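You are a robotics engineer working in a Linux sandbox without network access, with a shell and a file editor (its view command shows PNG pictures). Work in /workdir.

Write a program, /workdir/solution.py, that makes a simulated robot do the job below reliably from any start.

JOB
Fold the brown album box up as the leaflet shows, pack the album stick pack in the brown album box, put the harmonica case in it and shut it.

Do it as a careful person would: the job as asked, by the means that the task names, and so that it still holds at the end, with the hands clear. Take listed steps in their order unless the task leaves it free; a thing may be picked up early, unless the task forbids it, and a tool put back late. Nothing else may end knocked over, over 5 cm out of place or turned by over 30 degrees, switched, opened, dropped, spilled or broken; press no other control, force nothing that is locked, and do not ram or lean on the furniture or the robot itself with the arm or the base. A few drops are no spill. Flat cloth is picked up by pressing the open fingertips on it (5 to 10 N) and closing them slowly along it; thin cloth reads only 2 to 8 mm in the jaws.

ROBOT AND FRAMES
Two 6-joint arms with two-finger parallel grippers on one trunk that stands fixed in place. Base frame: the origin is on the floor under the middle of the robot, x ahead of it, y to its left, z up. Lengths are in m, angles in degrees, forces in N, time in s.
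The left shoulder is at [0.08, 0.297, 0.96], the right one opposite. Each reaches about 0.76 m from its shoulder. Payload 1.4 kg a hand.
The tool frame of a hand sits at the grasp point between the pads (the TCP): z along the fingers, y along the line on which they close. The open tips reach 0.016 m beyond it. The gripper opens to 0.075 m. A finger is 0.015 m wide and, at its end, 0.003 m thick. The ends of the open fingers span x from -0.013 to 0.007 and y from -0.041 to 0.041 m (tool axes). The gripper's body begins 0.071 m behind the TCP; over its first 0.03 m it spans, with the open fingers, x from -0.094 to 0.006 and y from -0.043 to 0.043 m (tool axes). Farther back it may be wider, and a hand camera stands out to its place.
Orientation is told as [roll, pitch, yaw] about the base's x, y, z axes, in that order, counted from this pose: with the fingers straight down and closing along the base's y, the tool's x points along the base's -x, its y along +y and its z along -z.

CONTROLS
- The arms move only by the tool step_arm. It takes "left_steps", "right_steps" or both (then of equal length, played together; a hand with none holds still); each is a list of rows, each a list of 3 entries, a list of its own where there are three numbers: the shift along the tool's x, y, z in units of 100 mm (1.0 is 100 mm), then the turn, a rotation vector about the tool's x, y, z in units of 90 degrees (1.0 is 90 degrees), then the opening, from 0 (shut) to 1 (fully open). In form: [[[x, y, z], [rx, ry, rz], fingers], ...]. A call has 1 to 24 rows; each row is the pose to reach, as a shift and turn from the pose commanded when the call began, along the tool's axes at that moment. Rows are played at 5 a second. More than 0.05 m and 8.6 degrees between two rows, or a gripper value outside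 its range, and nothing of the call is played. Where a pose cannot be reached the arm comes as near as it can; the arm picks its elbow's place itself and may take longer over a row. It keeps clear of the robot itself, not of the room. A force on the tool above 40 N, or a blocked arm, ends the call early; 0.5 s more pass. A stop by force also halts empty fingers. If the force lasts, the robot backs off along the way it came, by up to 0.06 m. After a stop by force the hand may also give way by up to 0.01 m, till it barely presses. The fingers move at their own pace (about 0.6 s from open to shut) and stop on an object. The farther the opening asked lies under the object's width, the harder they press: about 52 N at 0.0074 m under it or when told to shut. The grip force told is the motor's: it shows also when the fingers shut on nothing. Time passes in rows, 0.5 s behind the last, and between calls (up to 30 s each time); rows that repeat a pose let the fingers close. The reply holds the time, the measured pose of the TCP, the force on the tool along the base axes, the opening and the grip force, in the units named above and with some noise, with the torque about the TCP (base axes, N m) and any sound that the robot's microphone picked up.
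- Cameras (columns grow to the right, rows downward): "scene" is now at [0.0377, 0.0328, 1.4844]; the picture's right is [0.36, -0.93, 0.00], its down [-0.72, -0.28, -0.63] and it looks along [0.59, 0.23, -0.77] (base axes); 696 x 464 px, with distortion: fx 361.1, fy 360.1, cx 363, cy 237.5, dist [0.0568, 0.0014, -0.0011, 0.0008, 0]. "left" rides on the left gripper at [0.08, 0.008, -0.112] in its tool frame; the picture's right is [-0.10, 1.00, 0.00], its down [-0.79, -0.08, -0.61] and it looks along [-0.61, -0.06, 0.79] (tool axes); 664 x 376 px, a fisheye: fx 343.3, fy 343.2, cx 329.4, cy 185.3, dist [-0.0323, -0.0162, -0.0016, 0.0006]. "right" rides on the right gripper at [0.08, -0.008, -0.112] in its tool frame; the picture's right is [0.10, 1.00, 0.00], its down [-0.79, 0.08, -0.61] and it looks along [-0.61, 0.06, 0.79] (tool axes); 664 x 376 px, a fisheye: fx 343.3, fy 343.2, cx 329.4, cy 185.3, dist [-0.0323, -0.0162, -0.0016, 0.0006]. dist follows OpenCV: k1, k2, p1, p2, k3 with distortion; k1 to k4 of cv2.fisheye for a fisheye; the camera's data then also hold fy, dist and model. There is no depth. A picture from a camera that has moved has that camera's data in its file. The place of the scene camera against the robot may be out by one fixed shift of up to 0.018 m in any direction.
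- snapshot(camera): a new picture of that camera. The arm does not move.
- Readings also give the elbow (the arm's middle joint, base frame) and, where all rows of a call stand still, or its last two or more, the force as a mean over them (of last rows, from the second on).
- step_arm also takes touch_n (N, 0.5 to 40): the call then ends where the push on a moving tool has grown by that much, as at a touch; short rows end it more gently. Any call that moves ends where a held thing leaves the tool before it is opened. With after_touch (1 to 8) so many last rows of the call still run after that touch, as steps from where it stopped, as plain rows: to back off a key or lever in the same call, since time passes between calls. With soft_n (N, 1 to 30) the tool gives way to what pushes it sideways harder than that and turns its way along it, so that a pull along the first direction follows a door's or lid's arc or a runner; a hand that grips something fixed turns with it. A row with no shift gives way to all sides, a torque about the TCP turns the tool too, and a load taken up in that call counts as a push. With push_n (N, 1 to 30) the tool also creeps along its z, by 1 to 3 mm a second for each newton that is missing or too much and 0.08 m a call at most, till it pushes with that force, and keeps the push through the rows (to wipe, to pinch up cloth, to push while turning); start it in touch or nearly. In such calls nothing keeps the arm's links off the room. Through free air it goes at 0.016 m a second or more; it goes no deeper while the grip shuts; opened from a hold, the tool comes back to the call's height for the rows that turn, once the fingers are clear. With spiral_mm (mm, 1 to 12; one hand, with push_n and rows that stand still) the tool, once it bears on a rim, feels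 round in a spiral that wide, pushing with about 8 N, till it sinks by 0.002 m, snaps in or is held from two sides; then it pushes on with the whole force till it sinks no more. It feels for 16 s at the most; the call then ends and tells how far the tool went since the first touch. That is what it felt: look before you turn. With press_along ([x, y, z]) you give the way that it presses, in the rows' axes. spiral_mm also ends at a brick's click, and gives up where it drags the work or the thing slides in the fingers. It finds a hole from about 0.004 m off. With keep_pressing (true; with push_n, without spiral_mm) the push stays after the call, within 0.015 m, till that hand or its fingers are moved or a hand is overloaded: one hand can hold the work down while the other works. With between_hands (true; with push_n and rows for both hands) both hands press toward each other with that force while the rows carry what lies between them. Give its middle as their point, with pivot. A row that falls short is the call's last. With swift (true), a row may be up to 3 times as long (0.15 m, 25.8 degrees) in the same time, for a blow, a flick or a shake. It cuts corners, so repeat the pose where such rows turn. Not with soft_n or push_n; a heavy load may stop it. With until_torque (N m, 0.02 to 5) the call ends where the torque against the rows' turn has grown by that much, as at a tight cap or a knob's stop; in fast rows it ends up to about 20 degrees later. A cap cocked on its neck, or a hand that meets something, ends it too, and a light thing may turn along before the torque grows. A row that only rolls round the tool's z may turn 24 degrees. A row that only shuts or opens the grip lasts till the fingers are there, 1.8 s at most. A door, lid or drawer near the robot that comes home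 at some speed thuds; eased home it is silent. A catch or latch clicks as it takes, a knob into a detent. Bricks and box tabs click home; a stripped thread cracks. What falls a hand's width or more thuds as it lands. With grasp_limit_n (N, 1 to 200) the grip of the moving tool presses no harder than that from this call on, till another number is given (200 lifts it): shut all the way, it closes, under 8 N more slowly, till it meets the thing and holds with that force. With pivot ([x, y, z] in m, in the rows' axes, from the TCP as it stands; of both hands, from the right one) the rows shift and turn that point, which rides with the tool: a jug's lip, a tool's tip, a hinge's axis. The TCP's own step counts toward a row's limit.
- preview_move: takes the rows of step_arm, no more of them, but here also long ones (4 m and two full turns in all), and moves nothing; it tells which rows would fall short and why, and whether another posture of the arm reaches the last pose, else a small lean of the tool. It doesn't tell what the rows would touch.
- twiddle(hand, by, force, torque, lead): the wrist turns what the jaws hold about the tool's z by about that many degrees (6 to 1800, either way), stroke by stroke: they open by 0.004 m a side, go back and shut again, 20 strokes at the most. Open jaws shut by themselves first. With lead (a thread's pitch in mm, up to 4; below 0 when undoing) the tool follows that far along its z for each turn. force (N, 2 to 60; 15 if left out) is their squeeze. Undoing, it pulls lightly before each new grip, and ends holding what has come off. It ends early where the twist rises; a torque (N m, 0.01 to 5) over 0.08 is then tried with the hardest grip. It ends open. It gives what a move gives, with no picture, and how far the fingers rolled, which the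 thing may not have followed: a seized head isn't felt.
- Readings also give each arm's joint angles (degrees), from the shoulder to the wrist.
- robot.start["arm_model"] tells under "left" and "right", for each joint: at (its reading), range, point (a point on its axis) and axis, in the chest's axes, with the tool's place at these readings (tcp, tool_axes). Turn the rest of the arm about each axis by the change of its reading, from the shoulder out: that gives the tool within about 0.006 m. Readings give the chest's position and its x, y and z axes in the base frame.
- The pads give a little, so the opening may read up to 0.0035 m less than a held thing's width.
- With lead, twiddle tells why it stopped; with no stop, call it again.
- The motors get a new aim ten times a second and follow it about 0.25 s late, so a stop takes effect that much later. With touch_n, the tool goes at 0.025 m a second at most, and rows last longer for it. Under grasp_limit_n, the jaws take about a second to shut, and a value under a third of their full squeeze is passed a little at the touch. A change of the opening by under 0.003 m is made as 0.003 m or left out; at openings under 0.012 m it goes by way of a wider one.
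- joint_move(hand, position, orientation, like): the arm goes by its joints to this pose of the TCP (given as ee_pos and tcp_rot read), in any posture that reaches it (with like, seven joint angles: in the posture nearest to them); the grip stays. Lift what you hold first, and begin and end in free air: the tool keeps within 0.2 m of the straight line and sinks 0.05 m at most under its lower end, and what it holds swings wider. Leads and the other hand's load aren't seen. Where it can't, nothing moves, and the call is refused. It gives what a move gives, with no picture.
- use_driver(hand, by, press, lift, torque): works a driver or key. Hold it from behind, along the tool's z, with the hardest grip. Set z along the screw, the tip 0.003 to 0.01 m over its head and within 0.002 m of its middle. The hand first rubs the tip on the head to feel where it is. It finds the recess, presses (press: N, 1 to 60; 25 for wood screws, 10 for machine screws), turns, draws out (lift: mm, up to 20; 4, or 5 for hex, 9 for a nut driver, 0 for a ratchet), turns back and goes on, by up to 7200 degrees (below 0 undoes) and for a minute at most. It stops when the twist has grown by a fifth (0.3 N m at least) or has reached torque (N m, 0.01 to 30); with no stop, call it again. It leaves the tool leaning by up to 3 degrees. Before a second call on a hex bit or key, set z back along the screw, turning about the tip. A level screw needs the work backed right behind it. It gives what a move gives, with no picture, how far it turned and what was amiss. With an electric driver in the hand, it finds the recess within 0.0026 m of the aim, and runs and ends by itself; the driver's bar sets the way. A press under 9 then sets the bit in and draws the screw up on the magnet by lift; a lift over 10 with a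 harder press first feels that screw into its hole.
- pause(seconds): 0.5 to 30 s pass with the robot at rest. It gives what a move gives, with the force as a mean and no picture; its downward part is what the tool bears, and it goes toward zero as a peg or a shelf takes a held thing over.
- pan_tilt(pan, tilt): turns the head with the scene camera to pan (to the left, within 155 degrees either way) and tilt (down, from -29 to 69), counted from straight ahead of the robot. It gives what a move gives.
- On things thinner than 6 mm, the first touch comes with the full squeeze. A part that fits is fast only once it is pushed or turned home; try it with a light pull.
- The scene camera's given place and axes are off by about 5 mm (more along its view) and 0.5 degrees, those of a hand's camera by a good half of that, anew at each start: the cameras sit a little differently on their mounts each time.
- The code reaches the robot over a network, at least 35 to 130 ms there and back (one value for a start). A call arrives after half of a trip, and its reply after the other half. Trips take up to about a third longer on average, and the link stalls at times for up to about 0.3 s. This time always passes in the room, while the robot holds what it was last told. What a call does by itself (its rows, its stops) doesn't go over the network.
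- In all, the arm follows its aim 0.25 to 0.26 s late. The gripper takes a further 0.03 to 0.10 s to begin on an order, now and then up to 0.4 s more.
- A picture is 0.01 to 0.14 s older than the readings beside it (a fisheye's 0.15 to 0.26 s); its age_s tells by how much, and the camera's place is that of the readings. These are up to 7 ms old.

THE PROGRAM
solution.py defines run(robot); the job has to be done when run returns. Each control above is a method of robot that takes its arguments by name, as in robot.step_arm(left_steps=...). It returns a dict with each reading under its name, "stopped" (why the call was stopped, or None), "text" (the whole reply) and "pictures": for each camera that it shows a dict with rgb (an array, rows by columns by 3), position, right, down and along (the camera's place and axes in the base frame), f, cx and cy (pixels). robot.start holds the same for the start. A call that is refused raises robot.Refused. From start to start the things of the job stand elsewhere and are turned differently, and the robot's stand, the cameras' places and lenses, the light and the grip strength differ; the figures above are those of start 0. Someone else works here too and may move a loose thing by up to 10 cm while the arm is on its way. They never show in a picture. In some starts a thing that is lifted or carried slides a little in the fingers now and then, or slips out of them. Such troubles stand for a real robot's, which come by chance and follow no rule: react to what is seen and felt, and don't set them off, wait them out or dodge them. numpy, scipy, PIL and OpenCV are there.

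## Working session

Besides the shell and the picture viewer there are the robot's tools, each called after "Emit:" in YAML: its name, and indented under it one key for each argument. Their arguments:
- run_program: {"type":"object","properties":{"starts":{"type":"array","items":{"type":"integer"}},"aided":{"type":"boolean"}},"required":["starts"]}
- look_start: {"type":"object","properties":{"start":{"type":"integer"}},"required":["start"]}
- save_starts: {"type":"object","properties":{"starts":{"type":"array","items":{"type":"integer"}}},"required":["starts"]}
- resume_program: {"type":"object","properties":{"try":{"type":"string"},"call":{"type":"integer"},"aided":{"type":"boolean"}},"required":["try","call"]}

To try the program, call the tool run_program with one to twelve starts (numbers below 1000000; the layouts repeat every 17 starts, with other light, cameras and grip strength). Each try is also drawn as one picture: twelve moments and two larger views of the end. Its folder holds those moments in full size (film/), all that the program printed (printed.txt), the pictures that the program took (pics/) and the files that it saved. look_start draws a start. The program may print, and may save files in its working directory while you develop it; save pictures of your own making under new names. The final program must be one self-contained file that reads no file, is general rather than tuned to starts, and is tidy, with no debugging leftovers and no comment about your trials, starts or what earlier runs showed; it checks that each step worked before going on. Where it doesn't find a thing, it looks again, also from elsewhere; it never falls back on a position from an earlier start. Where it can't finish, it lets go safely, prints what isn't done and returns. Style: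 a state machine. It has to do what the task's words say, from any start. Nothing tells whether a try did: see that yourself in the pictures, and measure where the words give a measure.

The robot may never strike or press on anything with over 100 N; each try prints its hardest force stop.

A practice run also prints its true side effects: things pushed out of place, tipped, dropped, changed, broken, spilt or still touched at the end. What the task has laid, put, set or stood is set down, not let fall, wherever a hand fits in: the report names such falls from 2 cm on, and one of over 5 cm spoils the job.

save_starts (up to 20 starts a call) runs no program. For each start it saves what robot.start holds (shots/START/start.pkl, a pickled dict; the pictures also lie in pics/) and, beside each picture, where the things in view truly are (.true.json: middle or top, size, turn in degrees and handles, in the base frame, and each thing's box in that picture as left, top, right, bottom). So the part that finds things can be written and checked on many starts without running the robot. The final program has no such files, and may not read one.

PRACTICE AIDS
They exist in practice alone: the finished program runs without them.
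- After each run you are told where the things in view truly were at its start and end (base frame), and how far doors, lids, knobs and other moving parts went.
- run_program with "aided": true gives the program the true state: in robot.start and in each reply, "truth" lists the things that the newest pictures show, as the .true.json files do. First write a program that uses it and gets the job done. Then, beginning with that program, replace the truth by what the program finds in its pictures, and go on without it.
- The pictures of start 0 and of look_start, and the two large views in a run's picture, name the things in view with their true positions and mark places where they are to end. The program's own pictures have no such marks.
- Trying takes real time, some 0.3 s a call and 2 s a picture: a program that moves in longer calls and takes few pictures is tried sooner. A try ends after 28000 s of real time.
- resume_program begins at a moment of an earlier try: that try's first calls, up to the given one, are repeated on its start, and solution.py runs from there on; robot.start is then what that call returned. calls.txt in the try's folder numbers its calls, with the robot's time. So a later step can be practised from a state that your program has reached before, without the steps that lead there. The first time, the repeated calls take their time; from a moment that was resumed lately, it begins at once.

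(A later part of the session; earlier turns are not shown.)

```bash
cd /workdir/runs; cat $(ls -d * | tail -1)/log.txt | cut -c1-170
```

```text
wing R room 27 1 0
314   nudged B[-31.   3.] A[44. -2.] th -4 w 75 g 0 wR=1 box(373,202,28,z10,t7)
315   squeezed B[-32.  -1.] A[38. -4.] th -3 w 70 g 16 wR=1 box(374,202,28,z12,t8)
316   tilted B[-34.   0.] A[14. 24.] th 27 w 54 g 0 wR=2 box(368,195,28,z11,t8)
318 stroke 0 B[-31.  37.] A[43. 37.] th -0 w 75 g 0 wR=2 box(368,194,29,z0,t0)
322   nudged B[-33.   4.] A[42. -1.] th -4 w 75 g 0 wR=2 box(368,194,29,z9,t6)
323   squeezed B[-33.  -0.] A[39. -4.] th -3 w 72 g 16 wR=2 box(368,195,29,z12,t8)
324   tilted B[-32.   1.] A[16. 26.] th 27 w 55 g 0 wR=3 box(364,190,29,z11,t7)
326 stroke 1 B[-32.  37.] A[42. 37.] th -0 w 75 g 0 wR=3 box(364,189,29,z0,t0)
330   nudged B[-32.   4.] A[43. -1.] th -4 w 75 g 0 wR=3 box(364,189,29,z9,t6)
331   squeezed B[-34.  -1.] A[38. -4.] th -3 w 72 g 13 wR=3 box(364,189,29,z12,t8)
332   tilted B[-32.   1.] A[15. 26.] th 27 w 54 g 0 wR=9 box(357,181,30,z11,t7)
334 stroke 2 B[-33.  37.] A[42. 37.] th -0 w 75 g 0 wR=9 box(356,180,31,z0,t0)
338   nudged B[-35.   4.] A[40. -1.] th -4 w 75 g 0 wR=9 box(356,180,31,z9,t6)
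339   squeezed B[-34.  -0.] A[38. -3.] th -2 w 73 g 16 wR=9 box(356,180,31,z12,t8)
  TEXT 340 left hand out of reach, approached as far as the arm can: row 4 (row 4: the arm would meet the robot's body; short by 0.01 m and 2.0 degrees)
340   tilted B[-32.   1.] A[17. 22.] th 24 w 53 g 0 wR=37 box(347,171,32,z11,t7)
  TEXT 341 left hand out of reach, approached as far as the arm can: row 1 (row 1: the arm would meet the robot's body; short by 0.035 m and 6.0 degrees)
  STOP 342 step_arm stopped in row 7 (left hand): the force on the tool passed its limit at 40 N (the readings are from after the stop); the commanded pose is now the mea
342 stroke 3 B[-38.   1.] A[36. -1.] th -2 w 75 g 0 wR=14 box(341,169,32,z10,t7)
346   nudged B[-38.   5.] A[36. -1.] th -5 w 75 g 0 wR=14 box(342,168,33,z7,t5)
347   squeezed B[-36.   0.] A[38. -3.] th -2 w 74 g 13 wR=16 box(342,168,33,z11,t7)
  TEXT 348 left hand out of reach, approached as far as the arm can: row 4 (row 4: the arm would meet the robot's body; short by 0.013 m and 2.0 degrees)
348   tilted B[-33.   1.] A[23. 17.] th 16 w 59 g 0 wR=39 box(334,159,33,z11,t7)
  TEXT 349 left hand out of reach, approached as far as the arm can: row 1 (row 1: the arm would meet the robot's body; short by 0.035 m and 1.0 degrees)
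  TEXT 350 left hand out of reach, approached as far as the arm can: row 1 (row 1: the arm would meet the robot's body; short by 0.003 m and 3.0 degrees)
350 stroke 4 B[-41.  -1.] A[30. 19.] th 16 w 74 g 0 wR=16 box(333,158,33,z11,t7)
  look left share 0.00 38
  STOP 353 step_arm stopped in row 3 (left hand): the force on the tool passed its limit at 40 N (the readings are from after the stop); the commanded pose is now the mea
  TEXT 353 left hand out of reach, approached as far as the arm can: row 2 (row 2: the arm would meet the robot's body; short by 0.008 m and 2.0 degrees)
354   down B[-52.  10.] A[-9. -2.] th -15 w 45 g 0 wR=16 box(316,130,45,z7,t5)
355   shut B[18. -2.] A[18. -2.] th -5 w 0 g 42 wR=13 box(306,138,35,z0,t0)
356   scooped B[-6. 29.] A[-6. 29.] th -1 w 0 g 46 wR=13 box(305,136,37,z0,t0)
357   tilted B[-22.  25.] A[-22.  25.] th 26 w 0 g 46 wR=13 box(306,138,42,z0,t0)
358 stroke 5 B[-14.  62.] A[41. 62.] th -0 w 56 g 0 wR=13 box(306,138,42,z0,t0)
  look left share 0.10 92
362   nudged B[-36.   5.] A[39. -1.] th -5 w 75 g 0 wR=8 box(309,138,44,z11,t8)
363   squeezed B[-32.   0.] A[29. -3.] th -3 w 61 g 5 wR=4 box(316,141,45,z19,t9)
  TEXT 364 left hand out of reach, approached as far as the arm can: row 2 (row 2: the arm would meet the robot's body; short by 0.014 m and 2.0 degrees)
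364   tilted B[-28.   1.] A[22.  9.] th 9 w 51 g 0 wR=4 box(319,142,45,z18,t9)
  TEXT 365 left hand out of reach, approached as far as the arm can: row 1 (row 1: the arm would meet the robot's body; short by 0.036 m and 3.0 degrees)
  TEXT 366 left hand out of reach, approached as far as the arm can: row 1 (row 1: the arm would meet the robot's body; short by 0.004 m and 5.0 degrees)
366 stroke 6 B[-35.  -1.] A[38. 13.] th 11 w 74 g 0 wR=3 box(318,142,45,z16,t8)
  look left share 0.00 42
370   nudged B[-76.  12.] A[-3. -5.] th -13 w 74 g 0 wR=11 box(300,125,47,z4,t2)
  TEXT 371 left hand out of reach, approached as far as the arm can: row 1 (row 1: the arm would meet the robot's body; short by 0.011 m and 2.0 degrees)
371   squeezed B[-32.   5.] A[42. -4.] th -7 w 74 g 0 wR=11 box(299,125,47,z8,t5)
  TEXT 372 left hand out of reach, approached as far as the arm can: row 1 (row 1: the arm would meet the robot's body; short by 0.033 m and 8.0 degrees)
372   tilted B[-25.   3.] A[44. -4.] th -5 w 69 g 0 wR=11 box(299,125,46,z9,t6)
  TEXT 373 left hand out of reach, approached as far as the arm can: row 1 (row 1: the arm would meet the robot's body; short by 0.021 m and 7.0 degrees)
  TEXT 374 left hand out of reach, approached as far as the arm can: row 1 (row 1: the arm would meet the robot's body; short by 0.009 m and 7.0 degrees)
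374 stroke 7 B[-34.   3.] A[39. -5.] th -6 w 74 g 0 wR=10 box(298,126,45,z8,t5)
CHECKPOINT wingR 375 back=7 front=89 inner=94 beL=89 sL=89 lid=-1 beR=89 wR=10 sR=90 top=86 box(299,125,46,z0,t0)
flap room 28 1 0
  look left share 0.00 0
  TEXT 379 left hand out of reach, approached as far as the arm can: row 2 (row 2: the arm would meet the robot's body; short by 0.003 m and 1.0 degrees)
  TEXT 380 left hand out of reach, approached as far as the arm can: row 1 (row 1: the arm would meet the robot's body; short by 0.008 m and 1.0 degrees)
380   nudged B[-24.  14.] A[51. 10.] th -3 w 75 g 0 box(298,126,45,z7,t4)
  TEXT 381 left hand out of reach, approached as far as the arm can: row 1 (row 1: the arm would meet the robot's body; short by 0.017 m and 3.0 degrees)
381   squeezed B[-24.  15.] A[51. 10.] th -4 w 75 g 0 box(298,126,45,z7,t4)
  TEXT 382 left hand out of reach, approached as far as the arm can: row 1 (row 1: the arm would meet the robot's body; short by 0.011 m and 4.0 degrees)
382   tilted B[-19.  15.] A[52. 11.] th -3 w 70 g 0 box(298,126,45,z7,t4)
  TEXT 383 left hand out of reach, approached as far as the arm can: row 2 (row 2: the arm would meet the robot's body; short by 0.017 m and 8.0 degrees)
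  TEXT 384 left hand out of reach, approached as far as the arm can: row 1 (row 1: the arm would meet the robot's body; short by 0.002 m and 7.0 degrees)
384 stroke 0 B[-34.   5.] A[40. 10.] th 4 w 75 g 0 box(299,119,44,z11,t6)
  look left share 0.00 0
  TEXT 388 left hand out of reach, approached as far as the arm can: row 1 (row 1: the arm would meet the robot's body; short by 0.007 m and 0.0 degrees)
388   nudged B[-23.   8.] A[51.  3.] th -4 w 75 g 0 box(300,118,44,z9,t6)
  TEXT 389 left hand out of reach, approached as far as the arm can: row 1 (row 1: the arm would meet the robot's body; short by 0.012 m and 3.0 degrees)
389   squeezed B[-24.   9.] A[51.  3.] th -4 w 75 g 0 box(300,118,44,z9,t6)
  TEXT 390 left hand out of reach, approached as far as the arm can: row 1 (row 1: the arm would meet the robot's body; short by 0.008 m and 4.0 degrees)
390   tilted B[-19.   8.] A[51.  4.] th -3 w 70 g 0 box(300,119,45,z9,t6)
  TEXT 391 left hand out of reach, approached as far as the arm can: row 1 (row 1: the arm would meet the robot's body; short by 0.015 m and 7.0 degrees)
  TEXT 392 left hand out of reach, approached as far as the arm can: row 2 (row 2: the arm would meet the robot's body; short by 0.003 m and 4.0 degrees)
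392 stroke 1 B[-27.   2.] A[47. 11.] th 7 w 75 g 0 box(301,116,44,z20,t9)
  look left share 0.00 0
  TEXT 396 left hand out of reach, approached as far as the arm can: row 1 (row 1: the arm would meet the robot's body; short by 0.005 m and 1.0 degrees)
396   nudged B[-23.   9.] A[52.  5.] th -3 w 75 g 0 box(300,115,44,z10,t6)
  TEXT 397 left hand out of reach, approached as far as the arm can: row 1 (row 1: the arm would meet the robot's body; short by 0.012 m and 3.0 degrees)
397   squeezed B[-23.  10.] A[51.  5.] th -3 w 75 g 0 box(300,115,44,z10,t6)
  TEXT 398 left hand out of reach, approached as far as the arm can: row 1 (row 1: the arm would meet the robot's body; short by 0.017 m and 8.0 degrees)
398   tilted B[-19.   8.] A[51.  5.] th -3 w 70 g 0 box(301,115,45,z10,t6)
  TEXT 399 left hand out of reach, approached as far as the arm can: row 1 (row 1: the arm would meet the robot's body; short by 0.015 m and 7.0 degrees)
  TEXT 400 left hand out of reach, approached as far as the arm can: row 2 (row 2: the arm would meet the robot's body; short by 0.003 m and 4.0 degrees)
400 stroke 2 B[-27.   2.] A[47. 12.] th 7 w 75 g 0 box(302,111,45,z20,t9)
  look left share 0.00 0
  TEXT 404 left hand out of reach, approached as far as the arm can: row 1 (row 1: the arm would meet the robot's body; short by 0.005 m and 0.0 degrees)
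404   nudged B[-23.  10.] A[52.  5.] th -4 w 75 g 0 box(302,110,44,z10,t6)
  TEXT 405 left hand out of reach, approached as far as the arm can: row 1 (row 1: the arm would meet the robot's body; short by 0.012 m and 3.0 degrees)
405   squeezed B[-23.  10.] A[51.  5.] th -4 w 75 g 0 box(302,110,44,z10,t6)
  TEXT 406 left hand out of reach, approached as far as the arm can: row 1 (row 1: the arm would meet the robot's body; short by 0.017 m and 8.0 degrees)
406   tilted B[-18.   9.] A[52.  6.] th -3 w 70 g 0 box(302,110,45,z10,t7)
  TEXT 407 left hand out of reach, approached as far as the arm can: row 1 (row 1: the arm would meet the robot's body; short by 0.01 m and 5.0 degrees)
  TEXT 408 left hand out of reach, approached as far as the arm can: row 2 (row 2: the arm would meet the robot's body; short by 0.005 m and 8.0 degrees)
408 stroke 3 B[-29.   3.] A[46.  9.] th 4 w 75 g 0 box(304,104,44,z17,t8)
  look left share 0.00 0
  TEXT 412 left hand out of reach, approached as far as the arm can: row 2 (row 2: the arm would meet the robot's body; short by 0.006 m and 1.0 degrees)
412   nudged B[-23.   9.] A[52.  4.] th -4 w 75 g 0 box(303,103,44,z9,t6)
  TEXT 413 left hand out of reach, approached as far as the arm can: row 1 (row 1: the arm would meet the robot's body; short by 0.012 m and 3.0 degrees)
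413   squeezed B[-23.   9.] A[51.  4.] th -4 w 75 g 0 box(303,103,44,z9,t6)
  TEXT 414 left hand out of reach, approached as far as the arm can: row 1 (row 1: the arm would meet the robot's body; short by 0.008 m and 4.0 degrees)
414   tilted B[-18.   9.] A[51.  5.] th -3 w 70 g 0 box(303,104,44,z9,t6)
  TEXT 415 left hand out of reach, approached as far as the arm can: row 1 (row 1: the arm would meet the robot's body; short by 0.017 m and 8.0 degrees)
  TEXT 416 left hand out of reach, approached as far as the arm can: row 2 (row 2: the arm would meet the robot's body; short by 0.003 m and 3.0 degrees)
416 stroke 4 B[-27.   2.] A[47. 12.] th 8 w 75 g 0 box(304,102,44,z19,t9)
  look left share 0.00 0
  TEXT 420 left hand out of reach, approached as far as the arm can: row 2 (row 2: the arm would meet the robot's body; short by 0.005 m and 1.0 degrees)
420   nudged B[-25.  11.] A[50.  6.] th -4 w 75 g 0 box(303,101,44,z9,t6)
  TEXT 421 left hand out of reach, approached as far as the arm can: row 1 (row 1: the arm would meet the robot's body; short by 0.015 m and 3.0 degrees)
421   squeezed B[-25.  12.] A[50.  7.] th -4 w 75 g 0 box(303,101,44,z9,t6)
  TEXT 422 left hand out of reach, approached as far as the arm can: row 1 (row 1: the arm would meet the robot's body; short by 0.009 m and 4.0 degrees)
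422   tilted B[-20.  11.] A[50.  7.] th -3 w 70 g 0 box(303,101,44,z9,t6)
  TEXT 423 left hand out of reach, approached as far as the arm can: row 1 (row 1: the arm would meet the robot's body; short by 0.009 m and 4.0 degrees)
  TEXT 424 left hand out of reach, approached as far as the arm can: row 2 (row 2: the arm would meet the robot's body; short by 0.004 m and 7.0 degrees)
424 stroke 5 B[-32.   2.] A[43.  9.] th 5 w 75 g 0 box(304,93,43,z17,t8)
  look left share 0.00 0
  TEXT 428 left hand out of reach, approached as far as the arm can: row 2 (row 2: the arm would meet the robot's body; short by 0.006 m and 1.0 degrees)
428   nudged B[-23.   7.] A[52.  3.] th -3 w 75 g 0 box(303,92,43,z9,t6)
  TEXT 429 left hand out of reach, approached as far as the arm can: row 1 (row 1: the arm would meet the robot's body; short by 0.012 m and 3.0 degrees)
429   squeezed B[-23.   8.] A[52.  3.] th -3 w 75 g 0 box(303,92,43,z9,t6)
  TEXT 430 left hand out of reach, approached as far as the arm can: row 1 (row 1: the arm would meet the robot's body; short by 0.014 m and 8.0 degrees)
430   tilted B[-18.   7.] A[52.  4.] th -3 w 70 g 0 box(303,93,43,z9,t6)
  TEXT 431 left hand out of reach, approached as far as the arm can: row 1 (row 1: the arm would meet the robot's body; short by 0.016 m and 7.0 degrees)
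  TEXT 432 left hand out of reach, approached as far as the arm can: row 3 (row 3: the arm would meet the robot's body; short by 0.008 m and 9.0 degrees)
432 stroke 6 B[-22.   2.] A[51. 15.] th 10 w 75 g 0 box(304,94,43,z20,t9)
  look left share 0.00 0
  TEXT 435 left hand out of reach, approached as far as the arm can: row 3 (row 3: the arm would meet the robot's body; short by 0.004 m and 0.0 degrees)
  TEXT 436 left hand out of reach, approached as far as the arm can: row 1 (row 1: the arm would meet the robot's body; short by 0.01 m and 1.0 degrees)
436   nudged B[-28.   9.] A[47.  3.] th -5 w 75 g 0 box(303,90,42,z10,t6)
  TEXT 437 left hand out of reach, approached as far as the arm can: row 1 (row 1: the arm would meet the robot's body; short by 0.01 m and 4.0 degrees)
437   squeezed B[-28.  10.] A[46.  3.] th -5 w 75 g 0 box(303,90,42,z10,t6)
  TEXT 438 left hand out of reach, approached as far as the arm can: row 1 (row 1: the arm would meet the robot's body; short by 0.008 m and 5.0 degrees)
438   tilted B[-24.   9.] A[47.  4.] th -4 w 71 g 0 box(303,90,42,z10,t6)
  TEXT 439 left hand out of reach, approached as far as the arm can: row 1 (row 1: the arm would meet the robot's body; short by 0.015 m and 7.0 degrees)
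  TEXT 440 left hand out of reach, approached as far as the arm can: row 2 (row 2: the arm would meet the robot's body; short by 0.003 m and 4.0 degrees)
440 stroke 7 B[-31.   2.] A[43. 11.] th 7 w 75 g 0 box(305,88,42,z19,t9)
CHECKPOINT flap 441 back=7 beL=89 sL=89 lid=-2 beR=89 feR=90 wR=11 sR=90 top=86 box(304,87,42,z0,t0)
back=7 lid=-2 beR=89 wR=11 box(304,87,42,z0,t0)
```

```bash
cd /workdir/dev; cat lay.py | head -30; python3 - <<'E'
import pickle,numpy as np
from lib import *
for n in range(17):
    d=pickle.load(open(f'scans/{n}.pkl','rb'))
    tr=d['truth']
    if n==0: print(type(tr), len(d['views']), [type(v) for v in d['views']][:1], len(tr))
    T={}
    for t in (tr if isinstance(tr,list) and not (isinstance(tr[0],dict) and 'name' in tr[0]) else [tr]): T.update(things(t))
    f=lambda k:'(%.3f %.3f %3.0f)'%(*T[k]['centre'][:2],T[k]['yaw']) if k in T else '-'
    print(n,f('box'),'leaf',f('album box leaflet'),'pack',f('album stick pack'),'harm',f('harmonica case'),[k for k in T if k not in TN and k not in('box','album box leaflet','album stick pack','harmonica case','inside')][:4])
E
```

```text
import json,glob,pickle,numpy as np
def truth(s):
    T={}
    for f in glob.glob(f'/workdir/shots/{s}/pics/*.true.json'):
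        t=json.load(open(f)); t=t['things'] if isinstance(t,dict) else t
        for x in t: T[x['name'].replace('brown album box','').strip() or 'box']=x
    return T
PIV={'lid flap':(0,283.5),'wall top':(0,-130.7),'front wall':(0,-81.5),'back wall':(0,81.5),'lid':(0,131),'left side':(-96.5,0),'right side':(96.5,0)}
def truepose(T):
    A=[(0,0)]+[v for k,v in PIV.items() if k in T and abs(T[k]['pivot'][2]-0.741)<0.002]; Bq=[T['box']['centre'][:2]]+[T[k]['pivot'][:2] for k in PIV if k in T and abs(T[k]['pivot'][2]-0.741)<0.002]
    A=np.array(A)@[1e-3,1e-3j]; Bq=np.array(Bq)@[1,1j]
    z=((Bq-Bq.mean())*np.conj(A-A.mean())).sum() if len(A)>2 else np.exp(1j*np.radians(T['box']['yaw'])); z/=abs(z); c=Bq.mean()-z*A.mean()
    return np.array([c.real,c.imag,np.degrees(np.angle(z))])
if __name__=='__main__':
  for s in range(17):
    T=truth(s); b=T['box']; c=np.array(b['centre'][:2]); a=np.radians(b['yaw']); R=np.array([[np.cos(a),-np.sin(a)],[np.sin(a),np.cos(a)]])
    o='%2d box %s %3.0f |'%(s,c,b['yaw'])
    for k in ('album stick pack','harmonica case'):
        if k in T:
            p=np.array(T[k]['centre'][:2]); v=p-[0.06,-0.3]
            o+=' %s yaw %4.0f box(%4.0f,%4.0f) dR %.3f dL %.3f az %3.0f|'%(p,T[k]['yaw'],*(R.T@(p-c)*1000),np.linalg.norm(v),np.linalg.norm(p-[0.06,0.3]),np.degrees(np.arctan2(v[1],v[0])))
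    print(o,[k for k in T if k not in('album stick pack','harmonica case','box','inside') and 'now' not in T[k]])
<class 'list'> 2 [<class 'tuple'>] 2
0 (0.436 0.229  41) leaf (0.565 0.459 -45) pack (0.543 -0.026 178) harm (0.638 0.041 -84) ['teal band t-shirt', 'shirt basket']
1 (0.481 0.075  52) leaf - pack (0.709 -0.166 -33) harm (0.709 -0.038  41) ['teal band t-shirt', 'shirt basket']
2 (0.349 0.063  42) leaf (0.495 0.389 -45) pack (0.506 -0.150 166) harm (0.600 -0.013 167) ['teal band t-shirt', 'shirt basket']
3 (0.417 0.083  57) leaf (0.565 0.318 -45) pack (0.533 -0.170 -127) harm (0.644 -0.050 -38) ['teal band t-shirt', 'shirt basket']
4 (0.345 0.139  53) leaf (0.495 0.389 -45) pack (0.515 -0.060  87) harm (0.607 -0.002 -37) ['teal band t-shirt', 'shirt basket']
5 (0.358 0.062  52) leaf (0.530 0.353 -45) pack (0.585 -0.154  17) harm (0.633 -0.070 -50) ['teal band t-shirt', 'shirt basket']
6 (0.461 0.149  -7) leaf - pack (0.399 -0.164 -86) harm (0.554 -0.102 -162) []
7 (0.431 0.163  17) leaf - pack (0.396 -0.156 145) harm (0.489 -0.124  87) []
8 (0.330 0.163  22) leaf (0.530 0.424 -45) pack (0.495 -0.068 -80) harm (0.593 0.068 -25) ['teal band t-shirt', 'shirt basket']
9 (0.468 0.118  30) leaf - pack (0.681 -0.094  44) harm (0.688 0.019 -131) ['teal band t-shirt', 'shirt basket']
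10 (0.396 0.147   2) leaf - pack (0.410 -0.117 -62) harm (0.539 -0.065  98) ['desk mat']
11 (0.400 0.169  61) leaf (0.565 0.459 -45) pack (0.555 -0.097 -173) harm (0.646 0.053 -166) ['teal band t-shirt', 'shirt basket']
12 (0.347 0.128  41) leaf (0.530 0.424 -45) pack (0.537 -0.050  77) harm (0.631 0.054 -36) ['teal band t-shirt', 'shirt basket']
13 (0.414 0.234  37) leaf (0.565 0.460 -45) pack (0.547 0.004  61) harm (0.652 0.072 -22) ['teal band t-shirt', 'shirt basket']
14 (0.432 0.086  43) leaf - pack (0.564 -0.139 -105) harm (0.692 -0.058 138) ['teal band t-shirt', 'shirt basket']
15 (0.420 0.071  44) leaf (0.565 0.318 -45) pack (0.562 -0.223  72) harm (0.596 -0.094 129) ['teal band t-shirt', 'shirt basket']
16 (0.441 0.158  19) leaf - pack (0.451 -0.157 108) harm (0.550 -0.161 -55) []
```

```bash
cd /workdir/dev; python3 - <<'E'
s=open('dbg.py').read()
s=s.replace("if 'out of reach' in l or 'ound' in l or 'hear' in l: P('  TEXT', self.n, l[:200])","if 'out of reach' in l or 'hear' in l:\n            P('  TEXT', self.n, l.replace('out of reach, approached as far as the arm can', 'OOR')[:130]); self.bad = getattr(self, 'bad', 0) + ('reach' in l)\n            if self.bad > 5: raise SystemExit")
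s=s.replace("control, r['stopped'])","control, r['stopped'][:90])")
open('dbg.py','w').write(s)
s=open('f1.py').read()
s=s.replace("    def __init__(self, frames, crease, along, flip, lean):\n        parent, point, out, _ = PANELS[crease]\n","    def __init__(self, frames, crease, along, flip, lean, afloat=False):\n        parent, point, out, _ = PANELS[crease]\n")
s=s.replace("        self.length, self.flip = LENGTH","""        if afloat:
            R, offset = (part[NAMES.index(parent)] for part in frames)
            self.origin = offset + R @ ((*point, THICK / 2) + self.axis @ frames[0][0] * along) / 1000
            self.slope = np.arcsin((R @ (*out, 0))[2]) / RAD
        self.length, self.flip = LENGTH""")
s=s.replace("press=18)]","press=PRESS)]").replace("press=19, squeeze=0.7","press=PRESS, squeeze=0.7").replace("WIDE = 75.0","WIDE = 75.0\nPRESS = 13")
s+='''

def scoop2(arm, grip, angle, first, top):
    """Gets the outer finger under the raised edge, closes on the panel and turns it up."""
    bite = (grip.length - 4) * sin(angle - first)

    def pose(a, tilt, spare=0, up=0, **loads):
        lean = np.array([-sin(tilt), cos(tilt)])
        gap = (bite * cos(a - tilt) + 3) / sin(a - tilt)
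        return grip.toe(grip.edge(a) + lean * (up - bite) + polar(spare, tilt), tilt, gap + spare, **loads)

    arm.glide(pose(angle, first, 9, 40), pose(angle, first, 9, 8)); rep('  over')
    arm.glide(pose(angle, first, 9), speed=0.03); rep('  down')
    last = pose(angle, first, 0)
    arm.glide(last, speed=0.02, grasp_limit_n=200); rep('  touch')
    for part in np.split(np.linspace(angle, 90 + top, 13)[1:], 3):
        way = [pose(a, max(first, a - 90), squeeze=3) for a in part]
        arm.glide(*way, start=last, speed=0.03); last = way[-1]; rep('  scooped %.0f' % part[-1])
    rest = 0.52 * (90 + top)
    back = [pose(a, max(first, a - 90), squeeze=3) for a in np.linspace(90 + top, 90 + first / 2, 4)]
    arm.glide(*back, grip.toe((grip.edge(rest)[0] + 8, 28), first / 2, 45), grip.toe((grip.edge(rest)[0] + 12, 62), 0, 55), start=last, speed=0.04)
'''
open('f1.py','w').write(s)
s=open('f1t.py').read()
s+='''
def afloat(rig, hand, crease, along, want, first=-22):
    b = rig.belief; arm = rig.arms[hand]; CUR.update(rig=rig, arm=arm, crease=crease)
    room, flip = max((min(joint_room(hand, q.tcp, q.R) for q in (Straddle(b.frames(), crease, along, f, 0).heel(22, t, 70) for t in (first, 28))), f) for f in (1, -1)); P(crease, 'room %.0f' % room, flip)
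    g = Straddle(b.frames(), crease, along, flip, 0); arm.jump(g.heel(22, 0, 75, 110))
    for k in range(3):
        angle = b.angles()[crease]
        if angle > want - 3: break
        g = Straddle(b.frames(), crease, along, flip, 0); arm.glide(g.heel(g.depth(angle), 0, 75, 55 + g.edge(angle)[1]), dwell=1)
        b.loosen(b.part['box'], [3, 3, 1.5]); SEEN[hand] = 1; look(rig, hand, True); rig.off = b.box - truepose(things(rig.reply['truth']))
        g = CUR['grip'] = Straddle(b.frames(), crease, along, flip, 0, angle < 38)
        if angle < 38: scoop2(arm, g, angle + g.slope, min(first + angle + g.slope, 0), 20)
        else: iron(arm, g, angle, 28, want + 72)
        mirror(rig, True); rep('stroke %d' % k)
    arm.glide(g.heel(22, 0, 75, 110))
ITEM = {'album stick pack': (85, 50, 18), 'harmonica case': (108, 36, 23)}
def held(at, yaw, lean, gap, **k): return Pose(at, ori(yaw, lean), gap / 1000, **k)
def pack(rig, name, X, Y):
    b = rig.belief; t = TRUE[name]; size = ITEM[name]; p = np.array([*t['centre'][:2], TABLE + 0.007]); q = W(b, X, Y, 10)
    opts = [(min(15, *(joint_room(h, w.tcp, w.R) for w in (held(p, t['yaw'] + f, l, 0), held(p + EZ * 0.08, t['yaw'] + f, l, 0), held(q, b.box[2] + 90 + g, l, 0), held(q + EZ * 0.08, b.box[2] + 90 + g, l, 0)))) - abs(l) / 10, h, f, g, l) for h in ROOT for f in (0, 180) for g in (0, 180) for l in range(-20, 45, 5)]
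    room, h, f, g, l = max(opts); P(name, max(opts)); arm = rig.arms[h]; park(rig, 'left' if h == 'right' else 'right'); y0, y1 = t['yaw'] + f, b.box[2] + 90 + g
    arm.jump(held(p + EZ * 0.09, y0, l, 75)); t = things(rig.reply['truth']).get(name, t); p[:2] = t['centre'][:2]; y0 = t['yaw'] + f; P(t['centre'], t['yaw'])
    arm.glide(held(p + EZ * 0.05, y0, l, 75), held(p, y0, l, 75)); arm.glide(held(p, y0, l, size[1], aim=0), dwell=6, grasp_limit_n=20); P('grip', arm.width, rig.reply[h + '_grip_force'])
    arm.glide(held(p + EZ * 0.075, y0, l, size[1], aim=0)); P('felt', arm.felt()); arm.glide(held(q + EZ * 0.075, y1, l, size[1], aim=0), speed=0.15, spin=40)
    arm.glide(held(q + EZ * 0.012, y1, l, size[1], aim=0)); arm.glide(held(q, y1, l, size[1], aim=0, push=-EZ * 3), speed=0.03); P('set', arm.width, inbox(b, arm.here().at))
    arm.glide(held(q, y1, l, size[1] + 12), dwell=3, grasp_limit_n=200); arm.glide(held(q + EZ * 0.1, y1, l, size[1] + 12))
    t = things(rig.reply['truth']).get(name); P('now', t and (inbox(b, np.array(t['centre'])), t['yaw'] - b.box[2]))
def haul(rig, hand, goal):
    b = rig.belief; arm = rig.arms[hand]; box = b.box.copy()
    def at(pose, up, gap, f, l, **k):
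        F = CARD.frames(pose, {}); return Pose(F[1][0] + F[0][0] @ np.array([-96.6, 0, 28 + up]) / 1000, ori(pose[2] + 90 + f, l), gap / 1000, **k)
    room, f, l = max((min(15, *(joint_room(hand, w.tcp, w.R) for w in (at(box, 0, 0, f, l), at(goal, 0, 0, f, l)))) - abs(l) / 10, f, l) for f in (0, 180) for l in range(-25, 30, 5)); P('haul', room, f, l)
    arm.jump(at(box, 90, 30, f, l)); arm.glide(at(box, 35, 30, f, l), at(box, 0, 30, f, l)); arm.glide(at(box, 0, 3, f, l, aim=0), dwell=3, grasp_limit_n=200)
    arm.glide(*[at(box + (goal - box) * k, 0, 3, f, l, aim=0) for k in np.linspace(0, 1, 6)[1:]], spin=25); arm.glide(at(goal, 0, 25, f, l), dwell=2); arm.glide(at(goal, 90, 25, f, l)); mirror(rig, True); P('hauled', goal, tstate(rig.reply))
'''
open('f1t.py','w').write(s)
E
cat > r2.py <<'E'
TRUE = {'album stick pack': dict(centre=[0.547, 0.004, 0.749], yaw=61), 'harmonica case': dict(centre=[0.652, 0.072, 0.751], yaw=-22)}
def run(robot):
    rig, b = restore(robot, BLOB); L, R = rig.arms['left'], rig.arms['right']
    h = L.here(); L.glide(h.but(at=h.at + [0.02, 0.1, 0.05], push=0 * EZ), speed=0.15)
    h = R.here(); R.glide(h.but(at=h.at + [0, -0.12, 0.05]), speed=0.15)
    pack(rig, 'album stick pack', -38, 5)
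    pack(rig, 'harmonica case', 40, 8)
    park(rig, 'left'); rig.view('scene')
    haul(rig, 'right', np.array([470, 60, 22.])); park(rig, 'right')
    save(rig, 'packed')
    afloat(rig, 'left', 'wing R', -15, 93)
    afloat(rig, 'left', 'wing L', 15, 93)
    save(rig, 'wings')
    afloat(rig, 'left', 'flap', 0, 85)
    save(rig, 'flap')
    park(rig, 'left'); rig.view('scene'); P(tstate(rig.reply))
E
./mk.sh xp.py f1.py f1t.py st.py r2.py; cat > lg <<'E'
#!/bin/bash
cd /workdir/runs; d=$(ls -d ${1}* | tail -1); cat $d/log.txt | cut -c1-${W:-150} | head -${N:-90}
E
chmod +x lg
```

```text
(no output)
```

Emit:
resume_program:
  try: "033_start13"
  call: 306
  aided: true

```text
start 13: the program ran to its end; ended at 641 s after 63 calls; force stops 0; side effects: none; picture: runs/037_start13/film.png
truly, at the start (base frame, m): brown album box middle [0.414, 0.234, 0.741], turned 37.0 degrees; album stick pack middle [0.547, 0.004, 0.749], turned 61.0 degrees; brown album box inside top [0.413, 0.235, 0.743], turned 37.0 degrees; harmonica case middle [0.652, 0.072, 0.751], turned -22.0 degrees; brown album box back wall middle [0.35, 0.318, 0.741], turned to -0.0 degrees (shut 90.0, open 0.0); brown album box left back ear middle [0.254, 0.244, 0.741], turned to 0.0 degrees (shut 90.0, open 0.0); brown album box left side middle [0.318, 0.16, 0.741], turned to 0.0 degrees (shut 90.0, open 0.0); brown album box lid middle [0.289, 0.399, 0.741], turned to 0.0 degrees (shut 90.0, open 0.0); brown album box left lid wing middle [0.199, 0.334, 0.741], turned to 0.0 degrees (shut 90.0, open 0.0); brown album box right back ear middle [0.446, 0.391, 0.741], turned to 0.0 degrees (shut 90.0, open 0.0); brown album box right side middle [0.511, 0.307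, 0.741], turned to 0.0 degrees (shut 90.0, open 0.0); brown album box right lid wing middle [0.375, 0.468, 0.741], turned to 0.0 degrees (shut 90.0, open 0.0); brown album box front wall middle [0.479, 0.149, 0.741], turned to -0.0 degrees (shut 90.0, open 0.0); brown album box left front ear middle [0.383, 0.075, 0.741], turned to -0.0 degrees (shut 90.0, open 0.0); brown album box lid flap middle [0.23, 0.475, 0.741], turned to 0.0 degrees (shut 90.0, open 0.0); brown album box wall top middle [0.496, 0.127, 0.741], turned to -0.0 degrees (shut 90.0, open 0.0)
truly, at the end (base frame, m): brown album box middle [0.45, 0.05, 0.741], turned 36.0 degrees; album stick pack middle [0.414, 0.023, 0.752], turned 127.0 degrees; brown album box inside top [0.449, 0.052, 0.743], turned 36.0 degrees; harmonica case middle [0.476, 0.068, 0.754], turned -54.0 degrees; brown album box left lid wing middle [0.237, 0.156, 0.745], turned to 0.4 degrees (shut 90.0, open 0.0); brown album box lid middle [0.329, 0.218, 0.744], turned to -1.1 degrees (shut 90.0, open 0.0); brown album box lid flap middle [0.272, 0.296, 0.746], turned to 0.9 degrees (shut 90.0, open 0.0); brown album box left back ear middle [0.349, 0.073, 0.766], turned to 89.3 degrees (shut 90.0, open 0.0); brown album box back wall middle [0.388, 0.136, 0.742], turned to 2.0 degrees (shut 90.0, open 0.0); brown album box right lid wing middle [0.41, 0.28, 0.761], turned to 59.3 degrees (shut 90.0, open 0.0); brown album box right back ear middle [0.46, 0.154, 0.766], turned to 89.3 degrees (shut 90.0, open 0.0); brown album box left side middle [0.372, -0.006, 0.766], turned to 90.3 degrees (shut 90.0, open 0.0); brown album box right side middle [0.529, 0.107, 0.766], turned to 89.9 degrees (shut 90.0, open 0.0);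 brown album box left front ear middle [0.442, -0.053, 0.766], turned to 89.6 degrees (shut 90.0, open 0.0); brown album box inner wall middle [0.494, -0.01, 0.767], turned to 93.6 degrees (shut 90.0, open 0.0); brown album box wall top middle [0.496, -0.014, 0.791], turned to 85.5 degrees (shut 90.0, open 0.0)
truly, parts that move: brown album box back wall turns from 90 (shut) to 0 (open) degrees: -0 at the start, -0 to 9.3 on the way, 2 at the end; brown album box left back ear turns from 90 (shut) to 0 (open) degrees: 0 at the start, 0 to 89.3 on the way, 89.3 at the end; brown album box left side turns from 90 (shut) to 0 (open) degrees: 0 at the start, 0 to 90.3 on the way, 90.3 at the end; brown album box lid turns from 90 (shut) to 0 (open) degrees: 0 at the start, -3.3 to 0 on the way, -1.1 at the end; brown album box left lid wing turns from 90 (shut) to 0 (open) degrees: 0 at the start, 0 to 0.4 on the way, 0.4 at the end; brown album box right back ear turns from 90 (shut) to 0 (open) degrees: 0 at the start, 0 to 89.3 on the way, 89.3 at the end; brown album box right side turns from 90 (shut) to 0 (open) degrees: 0 at the start, 0 to 89.9 on the way, 89.9 at the end; brown album box right lid wing turns from 90 (shut) to 0 (open) degrees: 0 at the start, 0 to 102.6 on the way, 59.3 at the end
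```

```bash
/workdir/dev/lg
```

```text
album stick pack (11.5, 'right', 0, 0, 35)
[0.547, 0.004, 0.749] 61.0
grip 0.0499 1.1
felt [-0.2  0.1  0.6]
set 0.049 [-42.4   1.2  11.5]
now (array([-39.8,  -1.6,  12. ]), np.float64(90.8270061831146))
harmonica case (11.0, 'left', 0, 180, 40)
[0.652, 0.072, 0.751] -22.0
grip 0.0467 0.1
felt [ 0.4 -0.2  0.5]
set 0.0352 [37.8  7.4 18.4]
now (array([37.2, -0.6, 14. ]), np.float64(-90.1729938168854))
haul 14.0 0 10
hauled [470.  60.  22.] back=8 front=89 inner=94 beL=89 feL=90 sL=90 lid=-1 beR=89 feR=90 sR=90 top=86 box(468,65,24,z0,t0)
CHECKPOINT packed 337 lid=-1 wR=1 box(468,65,24,z0,t0)
wing R room 9 -1
341   over B[-1. 10.] A[48. -9.] th -21 w 53 g 0 wR=1 box(468,65,24,z0,t0)
342   down B[-3.  0.] A[ 46. -19.] th -21 w 53 g 0 wR=1 box(468,65,24,z0,t0)
343   touch B[-4. -1.] A[ 36. -17.] th -22 w 43 g 0 wR=1 box(468,65,24,z0,t0)
  STOP 344 step_arm stopped in row 8 (left hand): the held thing left the tool; the commanded pose is now the 
  STOP 345 step_arm stopped in row 1 (left hand): the held thing left the tool; the commanded pose is now the 
346   scooped 37 B[10. 17.] A[19. 13.] th -23 w 9 g 4 wR=41 box(464,64,25,z1,t0)
  STOP 347 step_arm stopped in row 2 (left hand): the held thing left the tool; the commanded pose is now the 
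348   scooped 74 B[ 4. 25.] A[ 8. 24.] th -17 w 4 g 9 wR=61 box(460,66,25,z3,t1)
349   scooped 110 B[-16.  22.] A[-11.  24.] th 19 w 5 g 11 wR=96 box(458,66,25,z0,t0)
350 stroke 0 B[-21.  61.] A[35. 60.] th -0 w 56 g 0 wR=48 box(458,64,25,z0,t0)
355   ironed d 42 goal 165 gap 14 th 28 B[-41.  -1.] A[-30.   5.] th 28 w 12 g 0 wR=102 box(452,56,32,z1,t0)
356   kept B[-41.  -1.] A[-30.   5.] th 28 w 12 g 0 wR=103 box(452,56,32,z1,t0)
357 stroke 1 B[-41.  61.] A[34. 60.] th -0 w 75 g 0 wR=59 box(452,55,33,z0,t0)
  TEXT 358 left hand OOR: row 4 (row 4: joint 6 at its end (1 is at the shoulder); short by 0.008 m and 1.0 degrees)
  TEXT 360 left hand OOR: row 4 (row 4: joint 6 at its end (1 is at the shoulder); short by 0.016 m and 1.0 degrees)
  TEXT 361 left hand OOR: row 7 (row 7: joint 6 at its end (1 is at the shoulder); short by 0.005 m and 1.0 degrees)
  TEXT 362 left hand OOR: row 1 (row 1: joint 6 at its end (1 is at the shoulder); short by 0.019 m and 3.0 degrees)
362   ironed d 55 goal 165 gap 25 th 18 B[-55.   4.] A[20. -1.] th -4 w 75 g 0 wR=59 box(452,54,33,z0,t0)
363   kept B[-55.   4.] A[20. -1.] th -4 w 75 g 0 wR=59 box(452,54,33,z0,t0)
  TEXT 364 left hand OOR: row 1 (row 1: joint 6 at its end (1 is at the shoulder); short by 0.022 m and 5.0 degrees)
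364 stroke 2 B[-40.  -1.] A[-3. -2.] th -2 w 37 g 1 wR=78 box(451,51,35,z0,t0)
wing L room 33 -1
  TEXT 369 left hand OOR: row 1 (row 1: the arm would meet the robot's body; short by 0.006 m and 2.0 degrees)
```

```bash
cd /workdir/dev; python3 embed.py 037 packed; python3 - <<'E'
s=open('f1.py').read()
s=s.replace("tilt = np.clip((a - angle) * 0.6, 0, top)","tilt = np.clip((a - 70) * 0.65, 3, top)").replace("np.arange(angle, goal - 5, 10), goal)","np.arange(angle, goal - 4, 7), goal)")
s=s.replace("    arm.glide(*way, start=last, dwell=2, grasp_limit_n=200); rep('  ironed","    arm.glide(*way[:9], start=last, grasp_limit_n=200); rep('  half')\n    arm.glide(*way[9:], start=way[8], dwell=2); rep('  ironed")
s=s.replace("PRESS = 13","PRESS = 15")
open('f1.py','w').write(s)
s=open('f1t.py').read()
a=s.index('def afloat'); e=s.index('ITEM =')
s=s[:a]+'''def afloat(rig, hand, crease, along, goal, first=-22):
    b = rig.belief; arm = rig.arms[hand]; CUR.update(rig=rig, arm=arm, crease=crease); angle = b.angles()[crease]
    room, flip = max((min(joint_room(hand, q.tcp, q.R) for q in (Straddle(b.frames(), crease, along, f, 0).heel(22, t, 70) for t in ((first, 20) if angle < 38 else (0, 28)))), f) for f in (1, -1)); P(crease, 'room %.0f' % room, flip)
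    g = Straddle(b.frames(), crease, along, flip, 0); arm.jump(g.heel(22, 0, 75, 110))
    arm.glide(g.heel(g.depth(angle), 0, 75, 55 + g.edge(angle)[1]), dwell=1)
    b.loosen(b.part['box'], [3, 3, 1.5]); SEEN[hand] = 1; look(rig, hand, True); rig.off = b.box - truepose(things(rig.reply['truth']))
    g = CUR['grip'] = Straddle(b.frames(), crease, along, flip, 0, angle < 38)
    if angle < 38: scoop2(arm, g, angle + g.slope, min(first + angle + g.slope, 0), 20)
    else: iron(arm, g, angle, 28, goal)
    arm.glide(g.heel(22, 0, 75, 110)); mirror(rig, True); P('  ->', tstate(rig.reply))
'''+s[e:]
open('f1t.py','w').write(s)
s=open('dbg.py').read()
s=s.replace("if r['stopped']: P(","if r['stopped'] and 'held thing' not in r['stopped']: P(")
open('dbg.py','w').write(s)
E
cat > r2.py <<'E'
def run(robot):
    rig, b = restore(robot, BLOB); L, R = rig.arms['left'], rig.arms['right']
    afloat(rig, 'left', 'wing R', -15, 0); park(rig, 'left')
    haul(rig, 'right', np.array([485, 50, 12.])); park(rig, 'right')
    afloat(rig, 'left', 'wing L', 15, 0)
    afloat(rig, 'left', 'flap', 0, 0)
    save(rig, 'scooped')
    afloat(rig, 'left', 'wing L', 15, 168)
    afloat(rig, 'left', 'wing R', -15, 168)
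    save(rig, 'wings')
    afloat(rig, 'left', 'flap', 0, 155)
    save(rig, 'flap')
    park(rig, 'left'); rig.view('scene'); P(tstate(rig.reply))
E
./mk.sh xp.py f1.py f1t.py st.py r2.py
```

```text
(no output)
```

Emit:
resume_program:
  try: "037_start13"
  call: 337
  aided: true

```text
start 13: the program ran to its end; ended at 722 s after 77 calls; force stops 0; side effects: none; picture: runs/038_start13/film.png
truly, at the start (base frame, m): brown album box middle [0.414, 0.234, 0.741], turned 37.0 degrees; album stick pack middle [0.547, 0.004, 0.749], turned 61.0 degrees; brown album box inside top [0.413, 0.235, 0.743], turned 37.0 degrees; harmonica case middle [0.652, 0.072, 0.751], turned -22.0 degrees; brown album box back wall middle [0.35, 0.318, 0.741], turned to -0.0 degrees (shut 90.0, open 0.0); brown album box left back ear middle [0.254, 0.244, 0.741], turned to 0.0 degrees (shut 90.0, open 0.0); brown album box left side middle [0.318, 0.16, 0.741], turned to 0.0 degrees (shut 90.0, open 0.0); brown album box lid middle [0.289, 0.399, 0.741], turned to 0.0 degrees (shut 90.0, open 0.0); brown album box left lid wing middle [0.199, 0.334, 0.741], turned to 0.0 degrees (shut 90.0, open 0.0); brown album box right back ear middle [0.446, 0.391, 0.741], turned to 0.0 degrees (shut 90.0, open 0.0); brown album box right side middle [0.511, 0.307, 0.741], turned to 0.0 degrees (shut 90.0, open 0.0); brown album box right lid wing middle [0.375, 0.468, 0.741], turned to 0.0 degrees (shut 90.0, open 0.0); brown album box front wall middle [0.479, 0.149, 0.741], turned to -0.0 degrees (shut 90.0, open 0.0); brown album box left front ear middle [0.383, 0.075, 0.741], turned to -0.0 degrees (shut 90.0, open 0.0); brown album box lid flap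 middle [0.23, 0.475, 0.741], turned to 0.0 degrees (shut 90.0, open 0.0); brown album box wall top middle [0.496, 0.127, 0.741], turned to -0.0 degrees (shut 90.0, open 0.0)
truly, at the end (base frame, m): brown album box middle [0.493, 0.044, 0.741], turned 17.0 degrees; album stick pack middle [0.45, 0.026, 0.752], turned 108.0 degrees; brown album box inside top [0.493, 0.046, 0.743], turned 17.0 degrees; harmonica case middle [0.523, 0.047, 0.754], turned -73.0 degrees; brown album box lid flap middle [0.411, 0.317, 0.767], turned to 85.4 degrees (shut 90.0, open 0.0); album box leaflet middle [0.584, 0.468, 0.873], turned -50.0 degrees; brown album box left lid wing middle [0.333, 0.215, 0.76], turned to 51.5 degrees (shut 90.0, open 0.0); teal band t-shirt middle [0.112, 0.846, 0.776], its own corners (two of the hem, then the upper outer ends) [[0.053, 0.899, 0.745], [0.109, 0.853, 0.745], [0.077, 0.741, 0.745], [0.127, 0.939, 0.745]], the middle of its top edge [0.155, 0.77, 0.749], 21% lying open; shirt basket middle [0.103, 0.841, 0.785], turned -135.0 degrees; brown album box lid middle [0.433, 0.242, 0.745], turned to -0.8 degrees (shut 90.0, open 0.0)
truly, parts that move: brown album box back wall turns from 90 (shut) to 0 (open) degrees: -0 at the start, -0 to 9.5 on the way, 2 at the end; brown album box left back ear turns from 90 (shut) to 0 (open) degrees: 0 at the start, 0 to 89.3 on the way, 89.2 at the end; brown album box left side turns from 90 (shut) to 0 (open) degrees: 0 at the start, 0 to 90.6 on the way, 90.5 at the end; brown album box lid turns from 90 (shut) to 0 (open) degrees: 0 at the start, -4.3 to 0.9 on the way, -0.8 at the end; brown album box left lid wing turns from 90 (shut) to 0 (open) degrees: 0 at the start, 0 to 103.2 on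 the way, 51.5 at the end; brown album box right back ear turns from 90 (shut) to 0 (open) degrees: 0 at the start, 0 to 89.3 on the way, 89.3 at the end; brown album box right side turns from 90 (shut) to 0 (open) degrees: 0 at the start, 0 to 89.9 on the way, 89.8 at the end; brown album box right lid wing turns from 90 (shut) to 0 (open) degrees: 0 at the start, 0 to 118.9 on the way, 68.6 at the end
```

```bash
/workdir/dev/lg
```

```text
wing R room 10 -1
341   over B[-0. 11.] A[49. -8.] th -21 w 53 g 0 wR=1 box(468,65,24,z0,t0)
342   down B[-4.  1.] A[ 46. -18.] th -21 w 53 g 0 wR=1 box(468,65,24,z0,t0)
343   touch B[-3. -1.] A[ 37. -17.] th -22 w 43 g 0 wR=1 box(468,65,24,z0,t0)
344   scooped 37 B[12. 15.] A[21. 11.] th -23 w 11 g 13 wR=25 box(462,61,25,z7,t4)
345   scooped 74 B[ 4. 25.] A[ 9. 24.] th -17 w 5 g 8 wR=54 box(463,63,26,z4,t2)
346   scooped 110 B[-15.  22.] A[-10.  24.] th 19 w 5 g 12 wR=87 box(461,62,26,z2,t1)
  -> back=10 inner=94 beL=89 sL=90 lid=-2 beR=89 wR=43 sR=90 top=86 box(460,61,26,z0,t0)
haul 15.0 0 0
hauled [485.  50.  12.] back=9 front=89 inner=94 beL=89 feL=90 sL=91 lid=-2 beR=89 wR=42 sR=90 top=86 box(485,53,14,z0,t0)
wing L room 27 -1
360   over B[2. 7.] A[ 50. -12.] th -21 w 52 g 0 box(485,53,14,z0,t0)
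361   down B[-3.  1.] A[ 45. -18.] th -21 w 52 g 0 box(485,53,14,z0,t0)
362   touch B[-3.  2.] A[ 37. -14.] th -21 w 43 g 0 box(485,53,14,z0,t0)
363   scooped 37 B[18. 16.] A[27. 13.] th -22 w 9 g 0 wL=1 box(488,54,13,z0,t0)
364   scooped 73 B[ 8. 27.] A[ 8. 27.] th -16 w 0 g 46 wL=1 box(488,54,13,z0,t0)
365   scooped 110 B[-9. 26.] A[-9. 26.] th 20 w 0 g 46 wL=1 box(488,54,13,z0,t0)
  -> back=8 inner=94 beL=89 feL=90 wL=1 sL=91 lid=-2 beR=89 wR=42 sR=90 top=86 box(488,54,13,z0,t0)
flap room 40 1
371   over B[-3.  7.] A[49. -7.] th -16 w 53 g 0 box(488,54,13,z0,t0)
372   down B[-3. -1.] A[ 48. -15.] th -16 w 53 g 0 box(488,54,13,z0,t0)
373   touch B[-4. -1.] A[ 39. -13.] th -16 w 44 g 0 box(488,54,13,z0,t0)
374   scooped 41 B[16. 18.] A[27. 15.] th -17 w 11 g 14 flap=24 box(490,46,13,z0,t0)
378   scooped 75 B[ 9. 30.] A[11. 30.] th -15 w 2 g 58 flap=68 box(489,52,12,z0,t0)
379   scooped 110 B[-14.  28.] A[-12.  28.] th 20 w 2 g 58 flap=103 box(490,51,12,z0,t0)
  -> back=7 inner=94 beL=89 wL=1 sL=91 lid=-2 flap=52 beR=89 wR=42 sR=90 top=86 box(490,51,13,z0,t0)
CHECKPOINT scooped 381 back=7 inner=94 beL=89 wL=1 sL=91 lid=-2 flap=52 beR=89 wR=42 sR=90 top=86 box(490,51,13,z0,t0)
wing L room 29 -1
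385   over B[4. 5.] A[ 53. -13.] th -20 w 52 g 0 wL=1 box(490,51,13,z0,t0)
386   down B[3. 4.] A[ 52. -13.] th -20 w 52 g 0 wL=1 box(490,51,13,z0,t0)
387   touch B[5. 1.] A[ 46. -13.] th -19 w 44 g 1 wL=1 box(490,51,13,z0,t0)
388   scooped 37 B[19. 15.] A[30. 11.] th -20 w 12 g 12 wL=11 box(496,50,13,z6,t4)
389   scooped 74 B[ 5. 29.] A[ 8. 28.] th -17 w 3 g 37 wL=57 box(503,49,13,z3,t2)
390   scooped 110 B[-17.  26.] A[-15.  27.] th 18 w 2 g 59 wL=103 box(501,49,13,z0,t0)
  -> back=6 beL=89 feL=90 wL=52 sL=91 lid=-3 flap=51 beR=89 wR=42 sR=90 top=86 box(499,49,13,z0,t0)
wing R room 27 1
398   half B[-28.  -1.] A[17. 12.] th 16 w 47 g 0 wR=77 box(499,49,13,z1,t0)
399   ironed d 39 goal 168 gap 11 th 28 B[-31.  -0.] A[-22.   5.] th 29 w 11 g 1 wR=119 box(495,44,16,z1,t0)
400   kept B[-32.  -0.] A[-22.   5.] th 29 w 11 g 1 wR=119 box(495,44,16,z1,t0)
  -> back=2 inner=94 beL=89 wL=52 sL=91 flap=51 beR=89 wR=69 sR=90 top=86 box(494,42,17,z0,t0)
CHECKPOINT wings 402 back=2 inner=94 beL=89 wL=52 sL=91 flap=51 beR=89 wR=69 sR=90 top=86 box(494,42,17,z0,t0)
flap room 33 1
408   half B[-34.  -1.] A[ 8. 15.] th 20 w 44 g 0 flap=97 box(493,44,17,z0,t0)
409   ironed d 39 goal 155 gap 20 th 28 B[-30.   0.] A[-13.  10.] th 29 w 20 g 1 flap=145 box(493,44,17,z0,t0)
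410   kept B[-30.   0.] A[-13.  10.] th 30 w 20 g 1 flap=145 box(493,44,17,z0,t0)
  -> back=2 inner=94 beL=89 wL=52 sL=90 lid=-1 flap=85 beR=89 wR=69 sR=90 top=86 box(493,44,17,z0,t0)
CHECKPOINT flap 412 back=2 inner=94 beL=89 wL=52 sL=90 lid=-1 flap=85 beR=89 wR=69 sR=90 top=86 box(493,44,17,z0,t0)
wL=52 lid=-1 flap=85 box(493,44,17,z0,t0)
```

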